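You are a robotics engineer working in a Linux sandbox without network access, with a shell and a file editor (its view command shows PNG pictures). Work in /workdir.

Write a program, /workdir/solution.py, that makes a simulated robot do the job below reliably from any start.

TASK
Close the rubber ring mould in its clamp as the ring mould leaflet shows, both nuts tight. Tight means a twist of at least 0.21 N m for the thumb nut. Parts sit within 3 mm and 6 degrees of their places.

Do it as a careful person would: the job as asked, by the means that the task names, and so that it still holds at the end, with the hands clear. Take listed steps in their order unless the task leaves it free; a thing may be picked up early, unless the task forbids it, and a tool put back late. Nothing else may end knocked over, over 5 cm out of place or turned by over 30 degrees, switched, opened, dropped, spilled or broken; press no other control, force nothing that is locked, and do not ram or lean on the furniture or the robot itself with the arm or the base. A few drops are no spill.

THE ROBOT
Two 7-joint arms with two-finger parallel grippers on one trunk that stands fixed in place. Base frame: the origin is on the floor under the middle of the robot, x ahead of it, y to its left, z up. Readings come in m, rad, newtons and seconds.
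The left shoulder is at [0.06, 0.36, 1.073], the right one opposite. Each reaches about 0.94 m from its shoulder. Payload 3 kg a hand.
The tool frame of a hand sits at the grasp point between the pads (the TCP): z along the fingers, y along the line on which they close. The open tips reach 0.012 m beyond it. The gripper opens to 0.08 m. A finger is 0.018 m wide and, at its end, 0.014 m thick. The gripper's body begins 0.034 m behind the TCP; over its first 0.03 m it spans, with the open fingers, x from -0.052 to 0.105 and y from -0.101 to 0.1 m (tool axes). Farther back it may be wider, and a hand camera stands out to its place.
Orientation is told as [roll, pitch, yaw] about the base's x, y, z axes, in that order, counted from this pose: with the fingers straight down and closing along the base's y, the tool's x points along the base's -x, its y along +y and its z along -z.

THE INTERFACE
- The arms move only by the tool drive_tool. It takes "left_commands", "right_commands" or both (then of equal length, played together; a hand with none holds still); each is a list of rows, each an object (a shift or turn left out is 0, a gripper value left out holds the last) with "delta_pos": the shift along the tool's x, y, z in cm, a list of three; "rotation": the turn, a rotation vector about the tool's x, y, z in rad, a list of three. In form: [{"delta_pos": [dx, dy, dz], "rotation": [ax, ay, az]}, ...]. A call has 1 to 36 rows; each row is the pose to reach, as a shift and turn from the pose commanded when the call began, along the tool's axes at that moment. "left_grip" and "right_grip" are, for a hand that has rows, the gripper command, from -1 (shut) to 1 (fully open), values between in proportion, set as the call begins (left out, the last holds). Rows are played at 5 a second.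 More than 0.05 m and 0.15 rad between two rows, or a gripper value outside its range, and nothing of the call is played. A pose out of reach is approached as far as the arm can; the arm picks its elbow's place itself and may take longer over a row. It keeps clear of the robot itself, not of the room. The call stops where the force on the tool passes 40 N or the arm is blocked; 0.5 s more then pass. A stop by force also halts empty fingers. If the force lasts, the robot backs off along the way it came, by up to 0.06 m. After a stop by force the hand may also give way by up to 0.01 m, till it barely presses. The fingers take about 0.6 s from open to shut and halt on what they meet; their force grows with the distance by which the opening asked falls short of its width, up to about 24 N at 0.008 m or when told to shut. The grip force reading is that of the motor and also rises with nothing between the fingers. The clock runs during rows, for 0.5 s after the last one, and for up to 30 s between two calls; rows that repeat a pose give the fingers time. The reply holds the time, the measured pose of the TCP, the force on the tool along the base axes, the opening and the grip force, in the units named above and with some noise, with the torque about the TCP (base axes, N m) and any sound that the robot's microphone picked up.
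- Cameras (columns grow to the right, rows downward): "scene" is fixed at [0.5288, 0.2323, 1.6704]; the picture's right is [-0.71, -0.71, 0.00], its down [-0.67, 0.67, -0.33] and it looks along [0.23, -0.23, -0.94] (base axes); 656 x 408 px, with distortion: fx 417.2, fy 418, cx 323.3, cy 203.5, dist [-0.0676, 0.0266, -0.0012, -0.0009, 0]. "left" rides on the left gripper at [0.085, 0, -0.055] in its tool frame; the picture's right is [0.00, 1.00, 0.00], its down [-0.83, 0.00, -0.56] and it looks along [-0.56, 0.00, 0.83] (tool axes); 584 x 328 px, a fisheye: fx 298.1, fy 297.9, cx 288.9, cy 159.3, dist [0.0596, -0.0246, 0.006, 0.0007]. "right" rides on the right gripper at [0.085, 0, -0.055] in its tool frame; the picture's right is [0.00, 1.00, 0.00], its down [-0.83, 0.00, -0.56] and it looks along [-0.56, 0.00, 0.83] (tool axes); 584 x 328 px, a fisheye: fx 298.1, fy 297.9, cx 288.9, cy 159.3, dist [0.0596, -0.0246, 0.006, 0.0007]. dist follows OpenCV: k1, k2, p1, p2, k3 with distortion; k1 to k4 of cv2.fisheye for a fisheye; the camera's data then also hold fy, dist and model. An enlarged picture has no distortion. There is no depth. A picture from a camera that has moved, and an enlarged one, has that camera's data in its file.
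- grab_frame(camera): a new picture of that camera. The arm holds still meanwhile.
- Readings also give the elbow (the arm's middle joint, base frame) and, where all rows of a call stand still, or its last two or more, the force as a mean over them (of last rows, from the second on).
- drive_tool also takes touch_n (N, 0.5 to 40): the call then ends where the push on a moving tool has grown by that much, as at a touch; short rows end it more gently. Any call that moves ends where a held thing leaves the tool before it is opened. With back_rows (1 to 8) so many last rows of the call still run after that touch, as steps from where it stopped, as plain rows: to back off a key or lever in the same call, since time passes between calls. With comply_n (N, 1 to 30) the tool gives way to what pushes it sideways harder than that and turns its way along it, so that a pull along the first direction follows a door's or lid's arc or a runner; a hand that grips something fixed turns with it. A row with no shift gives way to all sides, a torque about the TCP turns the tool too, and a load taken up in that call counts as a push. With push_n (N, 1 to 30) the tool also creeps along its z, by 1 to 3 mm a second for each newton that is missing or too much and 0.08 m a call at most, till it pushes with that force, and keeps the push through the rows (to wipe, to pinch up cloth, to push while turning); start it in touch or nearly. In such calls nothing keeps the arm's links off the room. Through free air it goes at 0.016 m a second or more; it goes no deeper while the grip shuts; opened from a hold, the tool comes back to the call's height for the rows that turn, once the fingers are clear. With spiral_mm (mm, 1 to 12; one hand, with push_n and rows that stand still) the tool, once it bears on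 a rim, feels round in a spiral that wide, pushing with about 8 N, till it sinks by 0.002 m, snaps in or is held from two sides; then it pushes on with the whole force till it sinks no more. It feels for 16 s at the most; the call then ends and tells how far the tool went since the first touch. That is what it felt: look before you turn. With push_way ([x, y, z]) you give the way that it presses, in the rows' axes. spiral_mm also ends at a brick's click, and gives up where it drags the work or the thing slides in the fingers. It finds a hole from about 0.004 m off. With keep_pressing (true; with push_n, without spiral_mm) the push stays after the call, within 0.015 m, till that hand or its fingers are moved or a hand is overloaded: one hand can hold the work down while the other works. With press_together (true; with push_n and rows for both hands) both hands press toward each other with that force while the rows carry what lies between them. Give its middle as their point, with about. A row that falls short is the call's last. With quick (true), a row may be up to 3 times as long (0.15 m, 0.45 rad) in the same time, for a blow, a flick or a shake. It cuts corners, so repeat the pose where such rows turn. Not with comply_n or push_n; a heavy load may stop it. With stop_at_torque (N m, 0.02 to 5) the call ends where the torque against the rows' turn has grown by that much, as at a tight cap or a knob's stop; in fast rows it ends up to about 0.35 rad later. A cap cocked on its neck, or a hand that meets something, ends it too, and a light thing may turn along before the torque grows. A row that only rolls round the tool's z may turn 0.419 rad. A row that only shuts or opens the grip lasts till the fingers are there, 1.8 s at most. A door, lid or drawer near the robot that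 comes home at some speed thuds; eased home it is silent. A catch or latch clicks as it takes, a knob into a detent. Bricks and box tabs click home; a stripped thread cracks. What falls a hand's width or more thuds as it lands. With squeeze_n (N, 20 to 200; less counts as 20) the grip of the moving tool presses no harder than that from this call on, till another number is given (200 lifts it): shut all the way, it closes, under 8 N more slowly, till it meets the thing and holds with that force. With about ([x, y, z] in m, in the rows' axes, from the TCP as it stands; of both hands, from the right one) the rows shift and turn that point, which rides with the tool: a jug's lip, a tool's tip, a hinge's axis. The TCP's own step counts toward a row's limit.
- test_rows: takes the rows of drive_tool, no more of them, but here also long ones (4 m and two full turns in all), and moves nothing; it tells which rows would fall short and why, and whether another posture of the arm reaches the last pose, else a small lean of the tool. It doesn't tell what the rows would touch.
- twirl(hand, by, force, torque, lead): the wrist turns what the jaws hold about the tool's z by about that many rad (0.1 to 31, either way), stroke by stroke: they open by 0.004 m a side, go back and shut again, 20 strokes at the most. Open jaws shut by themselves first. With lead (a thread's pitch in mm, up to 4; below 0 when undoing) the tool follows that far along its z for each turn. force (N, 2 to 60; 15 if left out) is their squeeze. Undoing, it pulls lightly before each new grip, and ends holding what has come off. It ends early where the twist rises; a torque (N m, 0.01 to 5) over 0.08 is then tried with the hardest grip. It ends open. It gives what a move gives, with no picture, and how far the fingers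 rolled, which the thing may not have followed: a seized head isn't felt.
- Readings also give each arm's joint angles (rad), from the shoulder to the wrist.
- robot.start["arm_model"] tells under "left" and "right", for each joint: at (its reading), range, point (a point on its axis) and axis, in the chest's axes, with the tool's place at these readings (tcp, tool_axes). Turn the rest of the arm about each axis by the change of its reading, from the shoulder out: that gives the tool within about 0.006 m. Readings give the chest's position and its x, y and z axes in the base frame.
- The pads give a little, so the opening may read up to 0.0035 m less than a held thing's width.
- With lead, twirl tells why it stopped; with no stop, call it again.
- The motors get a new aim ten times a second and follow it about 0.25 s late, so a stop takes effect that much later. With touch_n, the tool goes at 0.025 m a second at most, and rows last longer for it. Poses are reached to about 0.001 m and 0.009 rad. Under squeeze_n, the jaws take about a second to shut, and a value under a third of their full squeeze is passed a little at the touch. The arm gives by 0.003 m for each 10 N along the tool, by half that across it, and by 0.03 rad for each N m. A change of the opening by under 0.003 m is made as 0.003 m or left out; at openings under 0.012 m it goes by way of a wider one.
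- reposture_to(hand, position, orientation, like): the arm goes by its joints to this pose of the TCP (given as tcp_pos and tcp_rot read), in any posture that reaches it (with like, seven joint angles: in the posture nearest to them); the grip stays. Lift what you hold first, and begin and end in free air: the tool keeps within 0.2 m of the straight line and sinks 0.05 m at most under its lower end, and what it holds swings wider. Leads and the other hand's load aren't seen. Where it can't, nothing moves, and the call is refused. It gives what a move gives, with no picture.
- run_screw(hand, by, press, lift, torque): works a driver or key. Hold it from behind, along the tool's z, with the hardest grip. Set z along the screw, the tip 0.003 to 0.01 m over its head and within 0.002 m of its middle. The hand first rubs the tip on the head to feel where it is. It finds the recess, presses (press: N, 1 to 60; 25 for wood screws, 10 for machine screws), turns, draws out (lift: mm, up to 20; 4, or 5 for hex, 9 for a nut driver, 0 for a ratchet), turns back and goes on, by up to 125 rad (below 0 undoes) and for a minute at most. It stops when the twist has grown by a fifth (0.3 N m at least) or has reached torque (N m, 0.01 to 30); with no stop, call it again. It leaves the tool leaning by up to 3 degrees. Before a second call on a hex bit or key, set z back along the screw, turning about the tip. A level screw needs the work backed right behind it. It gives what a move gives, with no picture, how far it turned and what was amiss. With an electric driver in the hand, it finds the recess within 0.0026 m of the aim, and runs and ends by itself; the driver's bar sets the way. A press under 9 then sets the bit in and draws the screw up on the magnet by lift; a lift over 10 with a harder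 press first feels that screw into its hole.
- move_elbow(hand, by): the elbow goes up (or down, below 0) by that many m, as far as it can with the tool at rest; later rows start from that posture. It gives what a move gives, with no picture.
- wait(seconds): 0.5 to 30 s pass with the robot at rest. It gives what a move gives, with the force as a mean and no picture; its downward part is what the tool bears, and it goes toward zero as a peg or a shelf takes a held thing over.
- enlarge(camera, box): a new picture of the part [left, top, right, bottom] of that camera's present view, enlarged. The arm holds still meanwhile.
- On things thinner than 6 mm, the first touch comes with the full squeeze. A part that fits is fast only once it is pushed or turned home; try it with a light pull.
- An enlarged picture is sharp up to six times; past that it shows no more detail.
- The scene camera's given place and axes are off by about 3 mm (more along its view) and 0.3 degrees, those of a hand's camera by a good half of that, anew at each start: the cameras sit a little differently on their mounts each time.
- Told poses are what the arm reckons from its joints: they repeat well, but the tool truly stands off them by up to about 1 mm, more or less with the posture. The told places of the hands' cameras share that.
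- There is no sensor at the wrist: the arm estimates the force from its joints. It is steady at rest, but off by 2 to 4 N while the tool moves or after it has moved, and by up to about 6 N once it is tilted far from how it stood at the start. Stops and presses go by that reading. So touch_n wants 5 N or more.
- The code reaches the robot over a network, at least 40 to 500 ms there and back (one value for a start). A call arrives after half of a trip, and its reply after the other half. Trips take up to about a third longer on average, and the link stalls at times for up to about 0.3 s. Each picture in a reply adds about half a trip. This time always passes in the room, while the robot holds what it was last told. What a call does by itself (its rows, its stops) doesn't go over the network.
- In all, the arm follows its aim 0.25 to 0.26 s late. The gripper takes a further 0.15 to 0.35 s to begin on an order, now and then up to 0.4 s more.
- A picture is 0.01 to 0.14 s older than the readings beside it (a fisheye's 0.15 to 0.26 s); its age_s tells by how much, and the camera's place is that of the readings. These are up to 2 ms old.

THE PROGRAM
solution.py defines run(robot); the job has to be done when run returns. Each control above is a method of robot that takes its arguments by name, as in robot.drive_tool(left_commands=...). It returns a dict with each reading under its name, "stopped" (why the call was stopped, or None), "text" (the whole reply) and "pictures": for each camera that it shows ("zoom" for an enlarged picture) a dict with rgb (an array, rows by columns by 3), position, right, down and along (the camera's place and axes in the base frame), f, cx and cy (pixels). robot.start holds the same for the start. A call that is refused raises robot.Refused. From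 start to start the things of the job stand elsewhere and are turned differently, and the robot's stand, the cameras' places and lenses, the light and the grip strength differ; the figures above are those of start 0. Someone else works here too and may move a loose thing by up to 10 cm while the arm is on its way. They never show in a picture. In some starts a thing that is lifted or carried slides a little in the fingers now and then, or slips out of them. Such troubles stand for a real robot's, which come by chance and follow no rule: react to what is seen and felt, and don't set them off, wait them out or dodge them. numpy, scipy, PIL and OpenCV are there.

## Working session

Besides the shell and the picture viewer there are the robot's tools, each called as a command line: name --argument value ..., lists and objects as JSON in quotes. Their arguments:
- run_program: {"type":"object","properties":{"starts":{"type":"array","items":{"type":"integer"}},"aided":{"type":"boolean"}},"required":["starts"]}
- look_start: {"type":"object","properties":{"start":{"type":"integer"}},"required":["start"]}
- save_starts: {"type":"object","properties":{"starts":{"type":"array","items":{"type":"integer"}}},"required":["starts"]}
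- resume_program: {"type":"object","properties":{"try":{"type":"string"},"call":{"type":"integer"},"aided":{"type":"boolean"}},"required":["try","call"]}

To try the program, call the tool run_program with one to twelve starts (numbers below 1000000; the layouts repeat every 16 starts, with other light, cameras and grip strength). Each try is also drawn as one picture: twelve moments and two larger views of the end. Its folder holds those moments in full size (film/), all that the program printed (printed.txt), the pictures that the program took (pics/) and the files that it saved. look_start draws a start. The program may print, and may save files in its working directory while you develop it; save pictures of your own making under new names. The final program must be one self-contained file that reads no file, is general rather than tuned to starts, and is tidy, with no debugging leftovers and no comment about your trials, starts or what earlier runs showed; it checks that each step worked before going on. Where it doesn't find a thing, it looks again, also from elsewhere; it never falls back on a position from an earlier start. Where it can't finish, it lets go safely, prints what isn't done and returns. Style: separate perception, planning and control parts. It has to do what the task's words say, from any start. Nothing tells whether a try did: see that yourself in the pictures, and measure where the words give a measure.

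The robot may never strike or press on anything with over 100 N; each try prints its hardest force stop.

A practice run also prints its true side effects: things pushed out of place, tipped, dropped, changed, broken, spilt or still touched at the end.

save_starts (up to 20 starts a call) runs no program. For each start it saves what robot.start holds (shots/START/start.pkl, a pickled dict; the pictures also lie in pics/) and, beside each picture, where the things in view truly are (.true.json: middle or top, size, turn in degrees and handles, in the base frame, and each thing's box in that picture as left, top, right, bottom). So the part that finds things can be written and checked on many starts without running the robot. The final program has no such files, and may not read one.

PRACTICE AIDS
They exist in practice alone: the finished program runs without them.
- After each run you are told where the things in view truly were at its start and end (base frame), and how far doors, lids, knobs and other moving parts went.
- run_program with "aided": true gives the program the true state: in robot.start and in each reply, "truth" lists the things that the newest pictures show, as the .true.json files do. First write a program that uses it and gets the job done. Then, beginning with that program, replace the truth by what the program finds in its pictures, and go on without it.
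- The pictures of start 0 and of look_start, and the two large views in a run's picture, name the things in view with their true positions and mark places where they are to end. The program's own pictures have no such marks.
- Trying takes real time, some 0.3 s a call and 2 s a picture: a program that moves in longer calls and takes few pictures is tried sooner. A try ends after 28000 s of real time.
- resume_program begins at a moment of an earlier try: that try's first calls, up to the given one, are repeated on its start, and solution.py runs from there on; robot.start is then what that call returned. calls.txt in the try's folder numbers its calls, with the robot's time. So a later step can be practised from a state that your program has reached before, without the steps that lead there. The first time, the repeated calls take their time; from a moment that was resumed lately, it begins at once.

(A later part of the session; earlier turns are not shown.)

```bash
cd /workdir; ls; wc -l src/*.py; ls runs | tail -12; sed -n 1,400p runs/071_start153/printed.txt | tail -40
```

```text
__pycache__
build.sh
bushlog.py
chaos.py
dev_collect.py
dev_hook.py
dev_survey.py
dims.py
dims2.py
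dl.py
ed.py
ev.sh
exp.sh
explib.py
fv.py
grid.py
lg.sh
mont.py
mv.sh
nt.sh
pics
pk.sh
resume.py
runs
shots
solution.py
src
start0
surv.py
sv.py
v
    23 src/00_head.py
   185 src/10_geometry.py
   151 src/20_shapes.py
   247 src/30_fit.py
   200 src/35_find.py
    90 src/36_astray.py
   314 src/38_scene.py
    79 src/45_arm.py
   545 src/47_plan.py
    51 src/48_views.py
   202 src/50_hand.py
   505 src/60_job.py
  2592 total
067_start163
068_start163
069_start163
070_start163
071_start153
071_start156
071_start157
071_start158
071_start163
071_start164
071_start167
071_start92
140 Set back: the clamp is not where it was.
382 Planning anew: the sprue bush lies otherwise than was planned for.
470 Set back: the sprue bush is not where it was left.
542 Set back: the sprue bush was not found.
615 Set back: the sprue bush cannot be brought to its place.
677 Set back: the sprue bush was not found.
750 Set back: the sprue bush was not found.
820 Set back: the sprue bush cannot be brought to its place.
891 Set back: the sprue bush was not found.
901 EXC KeyboardInterrupt('cap')
```

```bash
cd /workdir; cat src/60_job.py
```

```text
class Job:
    """Carries the steps out, looking before and checking after each."""

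    TROUBLES_ALLOWED, MOVES_ALLOWED, WRINGING_ROUNDS = 14, 24, 3
    STAND_OFF, SAFE_HEIGHT = 5 * MM, STUD_TOP + 15 * MM
    SEATED, FULLY_SEATED, NUT_PLAY, PAD_GIVE = 2.8 * MM, 1.2 * MM, 0.7 * MM, 1.2 * MM
    LIGHT_PUSH, DRAGGING_FORCE, FIRM_PUSH = 9.0, 18.0, 30.0
    RUNNING_TORQUE, SNUG_TORQUE, LEAST_TORQUE, FULL_TORQUE = 0.08, 0.2, 0.32, 0.45
    REST_POSTURE = (-0.41, -0.5, 0.0, 2.5, 0.0, 1.1, -0.41)
    SIDE_STEPS = ((0, 0), (0.9, 0), (-0.9, 0), (0, 1.3), (0, -1.3), (1.8, 0), (-1.8, 0))

    def __init__(self, robot):
        self.hands = {side: Hand(robot, side) for side in ("right", "left")}
        self.scene = Scene()
        self.planner = Planner(self.scene, {side: hand.reach for side, hand in self.hands.items()})
        self.working_side = self.picked_at = None
        self.calibrated = self.label_known = self.nuts_tight = False

    def terrain(self):
        return Terrain(self.scene)

    def park(self, hand):
        shoulder = hand.reach.shoulder
        rest = make_pose(shoulder + (0.32, 0.14 * np.sign(shoulder[1]), 0.0), FINGERS_DOWN)
        if hand.is_at(rest, 0.02):
            return
        try:
            self.fly(hand, rest)
        except FellShort:
            hand.rise(rest[2, 3] - hand.pose[2, 3])
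        if hand.pose[2, 3] > rest[2, 3] - 0.12:
            hand.straighten(rest, self.REST_POSTURE)
        if not hand.is_at(rest, 0.02):
            raise FellShort(f"the {hand.side} arm does not get out of the way")

    def fly(self, hand, goal):
        if self.scene.clutter is None:
            hand.follow(hand.path_to(goal, 0.042), grip=1.0)
        else:
            hand.travel(goal, self.terrain(), FULL_OPENING)

    def take_hand(self, side):
        for other in self.hands.values():
            if other.side != side:
                self.park(other)
        self.working_side = side
        return self.hands[side]

    # ---- looking ----

    def look_from(self, side, tools, points=None):
        hand, views = self.take_hand(side), []
        for tool in tools:
            self.fly(hand, tool)
            views.append(hand.look(points))
        return views

    def survey(self):
        """Look the table over with both hands, and again from elsewhere if something is not found."""
        views = []
        for hand in self.hands.values():
            if self.working_side:
                self.park(hand)
        for round_number in range(len(Viewpoints.SURVEY_ROUNDS)):
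            for side, hand in self.hands.items():
                views += self.look_from(side, hand.viewpoints.survey(round_number, hand.reach.shoulder[2] + 0.097))
            missing = self.scene.survey(views)
            if not missing:
                return
        if self.scene.clamp in missing:
            raise Lost("the clamp was not found")

    def touch_table(self):
        """Feel how high the table is."""
        side, tool = self.planner.bare_spot()
        hand = self.take_hand(side)
        hand.travel(raised(tool, 24 * MM), self.terrain(), 0.02)
        touched = hand.feel_down(hand.pose, 48 * MM)
        self.scene.set_table(hand.pose[2, 3] - FINGER_TIP)
        hand.rise(HOVER)
        if not touched:
            raise Lost("the table is not as high as it looked")

    def calibrate(self, hand):
        """Find how the camera sits on the hand from views all round one part."""
        scene, terrain = self.scene, self.terrain()
        rounds = {thing: hand.viewpoints.all_round(thing.position, 0.19, terrain) for thing in (scene.pink, scene.yellow, scene.plate)
                  if thing in scene.loose and thing.stands}
        thing = max(rounds, key=lambda thing: len(rounds[thing]) + 2 * min(hand.reach.slack(thing.pose @ grip_pose(PINK, 0)), 0.15), default=None)
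        if thing is None or len(rounds[thing]) < 3:
            return
        hand.mount_error = np.eye(4)
        views = self.look_from(hand.side, rounds[thing], corners_of((thing.shape.solids, thing.pose)))
        others = scene.bodies_near(thing.position, [thing])
        resting = flat_pose(*thing.position[:2], scene.table, yaw_of(thing.pose))
        fits = [fit_mount(views, thing.shape, resting @ flat_pose(yaw=turn), others) for turn in look_alike_turns(thing.shape)]
        error, pose, support = max(fits, key=lambda fit: fit[2])
        if support < CLEAR_SUPPORT or np.linalg.norm(error[:3, 3]) > 7 * MM:
            raise Lost(f"the views of the {thing.name} do not agree")
        hand.mount_error = error
        thing.pose = flat_pose(*pose[:2, 3], scene.table, yaw_of(pose))

    def calibrate_cameras(self):
        self.touch_table()
        for hand in sorted(self.hands.values(), key=lambda hand: hand.side != self.working_side):
            self.calibrate(hand)
        self.calibrated = True

    def bring_camera(self, target, normal=None):
        """Take the better placed camera to look at the target from the side of the normal; returns its hand, or None."""
        terrain = self.terrain()
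        tools = {side: tool for side, hand in self.hands.items() if (tool := hand.viewpoints.facing(target, normal, terrain)) is not None}
        if not tools:
            return None
        side = max(tools, key=lambda side: self.hands[side].reach.slack(tools[side]) + 0.05 * (side == self.working_side))
        hand = self.take_hand(side)
        self.fly(hand, tools[side])
        return hand

    def look_at_stack(self, hand):
        view = hand.look(corners_of(*[(thing.shape.solids, thing.pose) for thing in self.scene.stack]))
        if self.scene.plate in self.scene.mounted and self.scene.update_plate(view):
            raise Lost("the plate has moved on its studs")
        if not self.scene.update_stack(view):
            raise Lost("the clamp is not where it was")
        return view

    def look_for_brass(self, spot, suspect):
        """Look closely at a spot of the table; returns whether a brass part was found there."""
        hand = self.bring_camera(spot)
        surroundings = corners_of(([block(0.11, 0.11, 0.0, BUSH.height)], flat_pose(*spot[:2], self.scene.table)))
        return hand is not None and self.scene.identify(hand.look(surroundings), spot, suspect)

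    def search_for(self, part):
        """Look from all sides at each spot where the part may be; returns whether it was found."""
        for spot in self.scene.likely_spots(part):
            terrain = self.terrain()
            rounds = {side: hand.viewpoints.all_round(spot, 0.24, terrain) for side, hand in self.hands.items()}
            side = max(rounds, key=lambda side: len(rounds[side]) - np.linalg.norm(spot - self.hands[side].reach.shoulder))
            if len(rounds[side]) > 1 and self.scene.find_astray(part, self.look_from(side, rounds[side]), spot):
                return True
        return False

    def look_closer(self):
        """Look where the survey cannot tell: in the place of the next part, at toppled brass, and for parts gone astray."""
        scene = self.scene
        thing, place = next((step for step in assembly_steps(scene) if step[0] not in scene.mounted), (None, None))
        if thing and self.label_known and (hand := self.bring_camera(place.pose[:3, 3])):
            sighted = thing.pose
            if not scene.find_in_place(thing, place, self.look_at_stack(hand), self.SEATED):
                thing.pose = sighted
        for spot in next((scene.leads[part.shape] for part in scene.missing if part.shape.is_round), ()):
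            for suspect in [part for part in scene.missing if part.shape.is_round][:1]:
                self.look_for_brass(spot, suspect)
        for part in scene.loose:
            if part.pose is None or part.lost_at is not None:
                self.search_for(part)

    def read_label(self):
        """Turn the clamp's frame so that the sprue comes to lie at the side with the label."""
        clamp, shares = self.scene.clamp, {}
        for side in (-1, 1):
            plain = any(share is not None and abs(share - 0.5) > 0.42 for share in shares.values())
            if not plain and (hand := self.bring_camera(transform(clamp.pose, (0, side * 0.03, 6 * MM)), side * clamp.pose[:3, 1])):
                shares[side] = self.scene.label_share(self.look_at_stack(hand), side)
        if all(share is None for share in shares.values()):
            raise Lost("neither long side of the clamp could be seen")
        front, back = (0.55 if shares.get(side) is None else shares[side] for side in (-1, 1))
        if back > front:
            clamp.pose = clamp.pose @ flat_pose(yaw=np.pi)
        self.label_known = True

    def look_before_touching(self, hand, thing, tool, opening):
        """Hover over the tool pose and find the thing again; returns the tool pose to suit."""
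        before, margin = thing.pose, 13 * MM if thing.shape.is_round else 4 * MM
        hand.travel(raised(tool, HOVER + (0.035 if thing is self.scene.clamp else 0.0)), self.terrain(), opening)
        if thing is self.scene.clamp:
            self.look_at_stack(hand)
        elif not self.scene.update_loose(thing, hand.look(corners_of((thing.shape.padded(margin), before)))):
            raise Lost(f"the {thing.name} is not where it was")
        if thing.pose is None or not is_near(thing.pose, before, 10 * MM, 0.3):
            raise Outdated(f"the {thing.name} lies otherwise than was planned for")
        return thing.pose @ inverse(before) @ tool

    # ---- handling ----

    def come_down(self, hand, thing, tool):
        """Lower the fingers beside the thing, feeling for anything in the way."""
        height = max(thing.shape.height - (TIP_HEIGHTS[thing.shape] if thing.stands else 0.0), 6 * MM) + self.STAND_OFF
        way = unit(tool[2, 1] * tool[:3, 1] - UP)
        if hand.feel_down(shifted(tool, -height * way), height, way=way) and hand.pose[2, 3] - tool[2, 3] > 2 * MM:
            raise Lost(f"the fingers came down on something at the {thing.name}")

    def drag(self, drag):
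        hand, thing = self.take_hand(drag.side), drag.thing
        self.come_down(hand, thing, self.look_before_touching(hand, thing, drag.start, drag.opening))
        hand.feel_down(hand.pose, np.linalg.norm(drag.shift) + FINGER_GAP, self.DRAGGING_FORCE, way=unit(drag.shift))
        hand.follow([shifted(hand.pose, -FINGER_GAP * unit(drag.shift))])
        hand.rise(HOVER)
        thing.pose = shifted(thing.pose, drag.shift)
        self.find_again(thing, lean_of(thing.pose) < 0.05)

    def pick(self, hand, move):
        thing = move.thing
        self.come_down(hand, thing, self.look_before_touching(hand, thing, thing.pose @ move.grip, opening_for(move.shape)))
        load_pose = inverse(move.grip)
        load_pose[[0, 2], 3] = (inverse(hand.pose) @ thing.pose)[[0, 2], 3]
        hand.grip(move.shape, load_pose)
        self.scene.held, self.picked_at = thing, hand.pose

    def over(self, hand, place, height):
        """The tool's pose at which its load is so high above the place."""
        return raised(place.pose, height) @ inverse(hand.load_pose)

    def measure_load(self, hand, place):
        """Measure in one picture how the load sits in the fingers and where its place is."""
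        solids = hand.load.padded(4 * MM)
        view = hand.look(corners_of((solids, hand.pose @ hand.load_pose), (solids, place.pose)))
        if not hand.refit_load(view, self.scene.bodies_near(place.pose[:3, 3])):
            raise Trouble(f"the {hand.load.name} has shifted in the fingers")
        if place.host and self.scene.mounted:
            self.scene.update_stack(view, IN_STACK, 2 * MM)

    def line_up(self, hand, place):
        """Bring the load above where it enters its place, with a look at the clamp on the way."""
        hand.rise(15 * MM)
        if place.host:
            terrain = self.terrain()
            hand.travel(hand.viewpoints.of_stack(self.scene, self.over(hand, place, 0.0), terrain, hand.skin, hand.blockers), terrain)
            self.look_at_stack(hand)
        hand.travel(self.over(hand, place, place.entry + 15 * MM), self.terrain())
        if place.host or not hand.load.is_round:
            self.measure_load(hand, place)

    def gap_left(self, hand, place):
        return hand.load.gap_under(hand.pose @ hand.load_pose, place.pose)

    def is_home(self, hand, place):
        self.measure_load(hand, place)
        return self.gap_left(hand, place) < max(self.SEATED, place.loose_fit, place.push_fit)

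    def pressed_home(self, hand, place, force, **options):
        hand.press(force, **options)
        return self.is_home(hand, place)

    def push_home(self, hand, place):
        """Lower the load into its place; where it catches, feel round for the way in or try a little to the side."""
        height = place.entry + self.STAND_OFF
        for shift in self.SIDE_STEPS:
            aside = replace(place, offset=place.offset @ flat_pose(*np.multiply(shift, MM)))
            hand.feel_down(self.over(hand, aside, height), height + (-1 * MM if place.loose_fit else 4 * MM))
            if place.host is None or (place.loose_fit and self.is_home(hand, place)) or self.pressed_home(hand, place, 12.0):
                return
            if not hand.load.soft and self.pressed_home(hand, place, 14.0, spiral_mm=3):
                return
            if self.gap_left(hand, place) < place.entry - 1.2 * MM and self.pressed_home(hand, place, 22.0, wiggle=hand.load.soft * MM):
                return
            hand.rise(height + 6 * MM - self.gap_left(hand, place))
        raise Trouble(f"the {hand.load.name} does not go home")

    def hover_to_push(self, thing, spot):
        """Bring shut fingers above a spot of a mounted part; returns the hand and its pose with the tips on that spot."""
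        side, tool = self.planner.push_at(thing, spot, self.working_side)
        hand = self.take_hand(side)
        hand.travel(raised(tool, HOVER), self.terrain(), 0.0)
        return hand, tool

    def press_from_above(self, thing, place, wiggle):
        """Push a part that stands in its seat fully home, drawing its top upright; returns the gap that is felt to be left."""
        top, wanted = (transform(pose, UP * thing.shape.height) for pose in (thing.pose, place.pose))
        hand, tool = self.hover_to_push(thing, np.append(top[:2], wanted[2]))
        hand.feel_down(raised(tool, place.push_fit + 3 * MM), place.push_fit + 16 * MM, self.FIRM_PUSH, 1 * MM)
        if hand.pose[2, 3] - tool[2, 3] + self.PAD_GIVE > self.FULLY_SEATED:
            hand.press(self.FIRM_PUSH, wiggle, (wanted - top) * (1, 1, 0))
        gap = hand.pose[2, 3] - tool[2, 3] + self.PAD_GIVE
        hand.rise(HOVER)
        return gap

    def seat_firmly(self, thing, place):
        """Press the part in until it both feels and looks to be home."""
        for tolerance, wiggle in ((self.FULLY_SEATED, 1 * MM), (self.FULLY_SEATED, 2 * MM), (self.SEATED, 3 * MM)):
            felt_home = self.press_from_above(thing, place, wiggle) < tolerance
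            self.check_in_place(thing, place, tolerance)
            if thing in self.scene.mounted:
                if felt_home:
                    return
                self.scene.mounted.remove(thing)

    def level_plate(self):
        """Push the plate, which has wedged on its studs, back down; where it hangs on, work it to and fro."""
        scene, plate = self.scene, self.scene.plate
        high_side = 25 * MM * np.clip(plate.pose[2, 0] / 0.05, -1, 1)
        hand, tool = self.hover_to_push(plate, transform(scene.plate_seat, (high_side, 0.0, PLATE_HEIGHT)))
        height = PLATE.gap_under(plate.pose, scene.plate_seat) + self.STAND_OFF
        hand.feel_down(raised(tool, height), height - 1 * MM, self.DRAGGING_FORCE, 1.5 * MM)
        if hand.pose[2, 3] - tool[2, 3] > scene.PLATE_PLAY:
            hand.press(self.LIGHT_PUSH, 2.5 * MM, (scene.clamp.position - plate.position) * (1, 1, 0))
        hand.rise(HOVER)
        self.planner.note_failure(hand.side, [tool])
        plate.pose, self.nuts_tight = scene.plate_seat, False
        self.look_at_stack(hand)

    def let_go(self, hand, move, pose):
        hand.open_to(opening_for(move.shape))
        self.scene.put(move.thing, pose)
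        self.scene.held = None
        hand.rise(HOVER)

    def slide(self, move):
        """Slide the clamp slowly along the table; it may lag behind the fingers, so all is looked over afterwards."""
        hand, clamp = self.take_hand(move.side), move.thing
        self.pick(hand, move)
        grip, hand.load = inverse(clamp.pose) @ hand.pose, None
        try:
            hand.follow([pose @ grip for pose in sweep(clamp.pose, move.place.pose, 1.3 * MM, 0.015)])
        finally:
            self.let_go(hand, move, levelled(hand.pose @ inverse(grip)))
        self.take_stock()

    def carry_out(self, move):
        hand, thing, place, was_level = self.take_hand(move.side), move.thing, move.place, lean_of(move.thing.pose) < 0.05
        self.pick(hand, move)
        self.line_up(hand, place)
        self.push_home(hand, place)
        self.let_go(hand, move, place.pose)
        if place.push_fit:
            self.seat_firmly(thing, place)
        elif place.host:
            self.check_in_place(thing, place, self.SEATED)
        else:
            self.find_again(thing, was_level)

    def find_again(self, thing, was_level):
        """Look for a thing that was left on the table, if it may have rolled or settled."""
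        found = self.look_for_brass(thing.position, thing) if thing.shape.is_round else was_level
        if not (found or self.search_for(thing)):
            raise Lost(f"the {thing.name} is not where it was left")

    def check_in_place(self, thing, place, tolerance):
        """Make sure that a part has stayed in its place, if need be from a second viewpoint."""
        hand = self.hands[self.working_side]
        if not self.scene.find_in_place(thing, place, self.look_at_stack(hand), tolerance):
            hand = self.bring_camera(place.pose[:3, 3]) or hand
            if not self.scene.find_in_place(thing, place, self.look_at_stack(hand), tolerance):
                raise Lost(f"the {thing.name} has not stayed in its place")

    # ---- the nuts ----

    def look_at_nut(self, nut):
        """Hover over a nut on its stud and measure it; returns the hand that is to turn it."""
        side, tool = self.planner.nut_grip(nut, self.working_side)
        hand = self.take_hand(side)
        hand.travel(raised(tool, HOVER), self.terrain(), NUT.width + 4 * FINGER_GAP)
        if not self.scene.update_nut(nut, self.look_at_stack(hand)):
            self.scene.mounted.remove(nut)
            raise Lost("a nut is not on its stud")
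        return hand

    def turn_nut(self, hand, nut, travel, torque):
        """Turn the nut down by the travel at the most; returns whether the twist rose to the torque."""
        yaw = yaw_of(nut.pose) + np.pi / 12
        yaw += np.round(wrapped(yaw_of(hand.pose @ make_pose(axes=FINGERS_DOWN)) - yaw) / NUT.period) * NUT.period
        self.come_down(hand, nut, flat_pose(*nut.position) @ grip_pose(NUT, yaw))
        height = hand.pose[2, 3]
        rose = hand.twirl(2 * np.pi * travel / THREAD_PITCH, torque)
        nut.pose = raised(nut.pose, min(max(hand.pose[2, 3] - height, -self.scene.play_under(nut)), 0.0))
        hand.rise(HOVER)
        return rose

    def run_down(self, nut):
        """Run the nut down to just above the plate, which it would tip if it bore on it alone; returns the hand over it."""
        for _ in range(4):
            hand = self.look_at_nut(nut)
            if self.scene.play_under(nut) < 2 * self.NUT_PLAY:
                return hand
            self.turn_nut(hand, nut, self.scene.play_under(nut) - self.NUT_PLAY, self.RUNNING_TORQUE)
        raise Trouble("a nut does not run down")

    def tighten(self, nut, torque):
        """Turn the nut until its twist reaches the torque or, where the fingers slip first, one that is still ample."""
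        for asked in (torque, *[self.LEAST_TORQUE] * 3):
            hand = self.look_at_nut(nut)
            if self.turn_nut(hand, nut, max(self.scene.play_under(nut), 0.0) + self.NUT_PLAY, min(asked, torque)):
                return
        raise Trouble("a nut does not come tight")

    def wring(self, nut):
        """Turn the nut on, past any rough spot, until the hardest grip slips round it."""
        for _ in range(4):
            hand = self.look_at_nut(nut)
            tool, angle = self.planner.wringing_stroke(hand.side, nut)
            hand.travel(raised(tool, HOVER), self.terrain())
            self.come_down(hand, nut, tool)
            slipped = hand.wring(angle)
            hand.rise(HOVER)
            if slipped:
                return
        raise Trouble("a nut does not come tight")

    def fasten(self):
        """Run both nuts down, tighten them by turns so that the plate stays level, and try the twist of each."""
        first, second = self.scene.nuts
        self.run_down(second)
        hand = self.run_down(first)
        self.turn_nut(hand, first, self.scene.play_under(first) + 0.2 * MM, self.RUNNING_TORQUE)
        self.tighten(second, self.SNUG_TORQUE)
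        for nut in (second, first) * self.WRINGING_ROUNDS:
            self.wring(nut)
        for nut in (second, first):
            self.tighten(nut, self.FULL_TORQUE)
        self.look_at_nut(first)
        if max(map(self.scene.play_under, self.scene.nuts)) > 2 * self.NUT_PLAY:
            raise Trouble("a nut has jammed above the plate")
        self.nuts_tight = True

    # ---- the whole job ----

    def rise_clear(self, hand):
        hand.rise(max(self.scene.table + self.SAFE_HEIGHT + FINGER_TIP - hand.pose[2, 3], 0.0) + (30 * MM if hand.load else 5 * MM))

    def put_back(self, hand):
        """Take the load back to where it was picked up, high enough to pass over anything."""
        self.rise_clear(hand)
        hand.travel(raised(self.picked_at, HOVER + 25 * MM), self.terrain())
        hand.feel_down(hand.pose, HOVER + 35 * MM)

    def get_clear(self, put_back=True):
        """Put down what is held, and lift the open hands above all things."""
        for hand in self.hands.values():
            if hand.load and put_back:
                self.put_back(hand)
            if hand.load or (self.scene.table and hand.pose[2, 3] < self.scene.table + self.SAFE_HEIGHT + FINGER_TIP):
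                hand.open_to(min(hand.opening + 2 * FINGER_GAP, FULL_OPENING))
                self.rise_clear(hand)
        self.scene.held = None

    def take_stock(self):
        self.get_clear()
        self.survey()
        if not self.calibrated:
            self.calibrate_cameras()
        self.look_closer()

    def make_move(self, move):
        tools = move.tools
        try:
            (self.drag if isinstance(move, Drag) else self.slide if move.slides else self.carry_out)(move)
        except Outdated as change:
            print(f"Planning anew: {change}.")
        except Trouble:
            self.planner.note_failure(move.side, tools)
            move.thing.lost_at = self.hands[move.side].pose[:3, 3]
            raise

    def assemble(self):
        for _ in range(self.MOVES_ALLOWED):
            if self.scene.plate_is_wedged:
                self.level_plate()
            if all(nut in self.scene.mounted for nut in self.scene.nuts) and not self.nuts_tight:
                self.fasten()
            if not self.left_to_do():
                return
            move = self.planner.clamp_move()
            if move is None and not self.label_known:
                self.read_label()
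            self.make_move(move or self.planner.next_move())

    def withdraw(self):
        """Leave the table with empty hands."""
        for _ in range(3):
            with self.surviving():
                self.get_clear()
                for hand in self.hands.values():
                    self.park(hand)
                return
        for hand in self.hands.values():
            if hand.load:
                with self.surviving():
                    hand.feel_down(hand.pose, hand.pose[2, 3] - self.scene.table)
                    self.get_clear(put_back=False)

    @contextmanager
    def surviving(self):
        """Whatever goes wrong inside is reported, and the program goes on so as to get the hands clear."""
        try:
            yield
        except Exception as trouble:
            print(f"Set back: {trouble}.")

    def left_to_do(self):
        steps = [f"the {part.name} is not in its place" for part in self.scene.parts if part not in self.scene.mounted]
        return steps + ([] if self.nuts_tight else ["the nuts are not tight"])

    def run(self):
        for _ in range(self.TROUBLES_ALLOWED):
            if self.left_to_do():
                with self.surviving():
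                    self.take_stock()
                    self.assemble()
        self.withdraw()
        print(f"Not done: {'; '.join(self.left_to_do())}." if self.left_to_do() else "The mould is closed and both nuts are tight.")


def run(robot):
    Job(robot).run()
```

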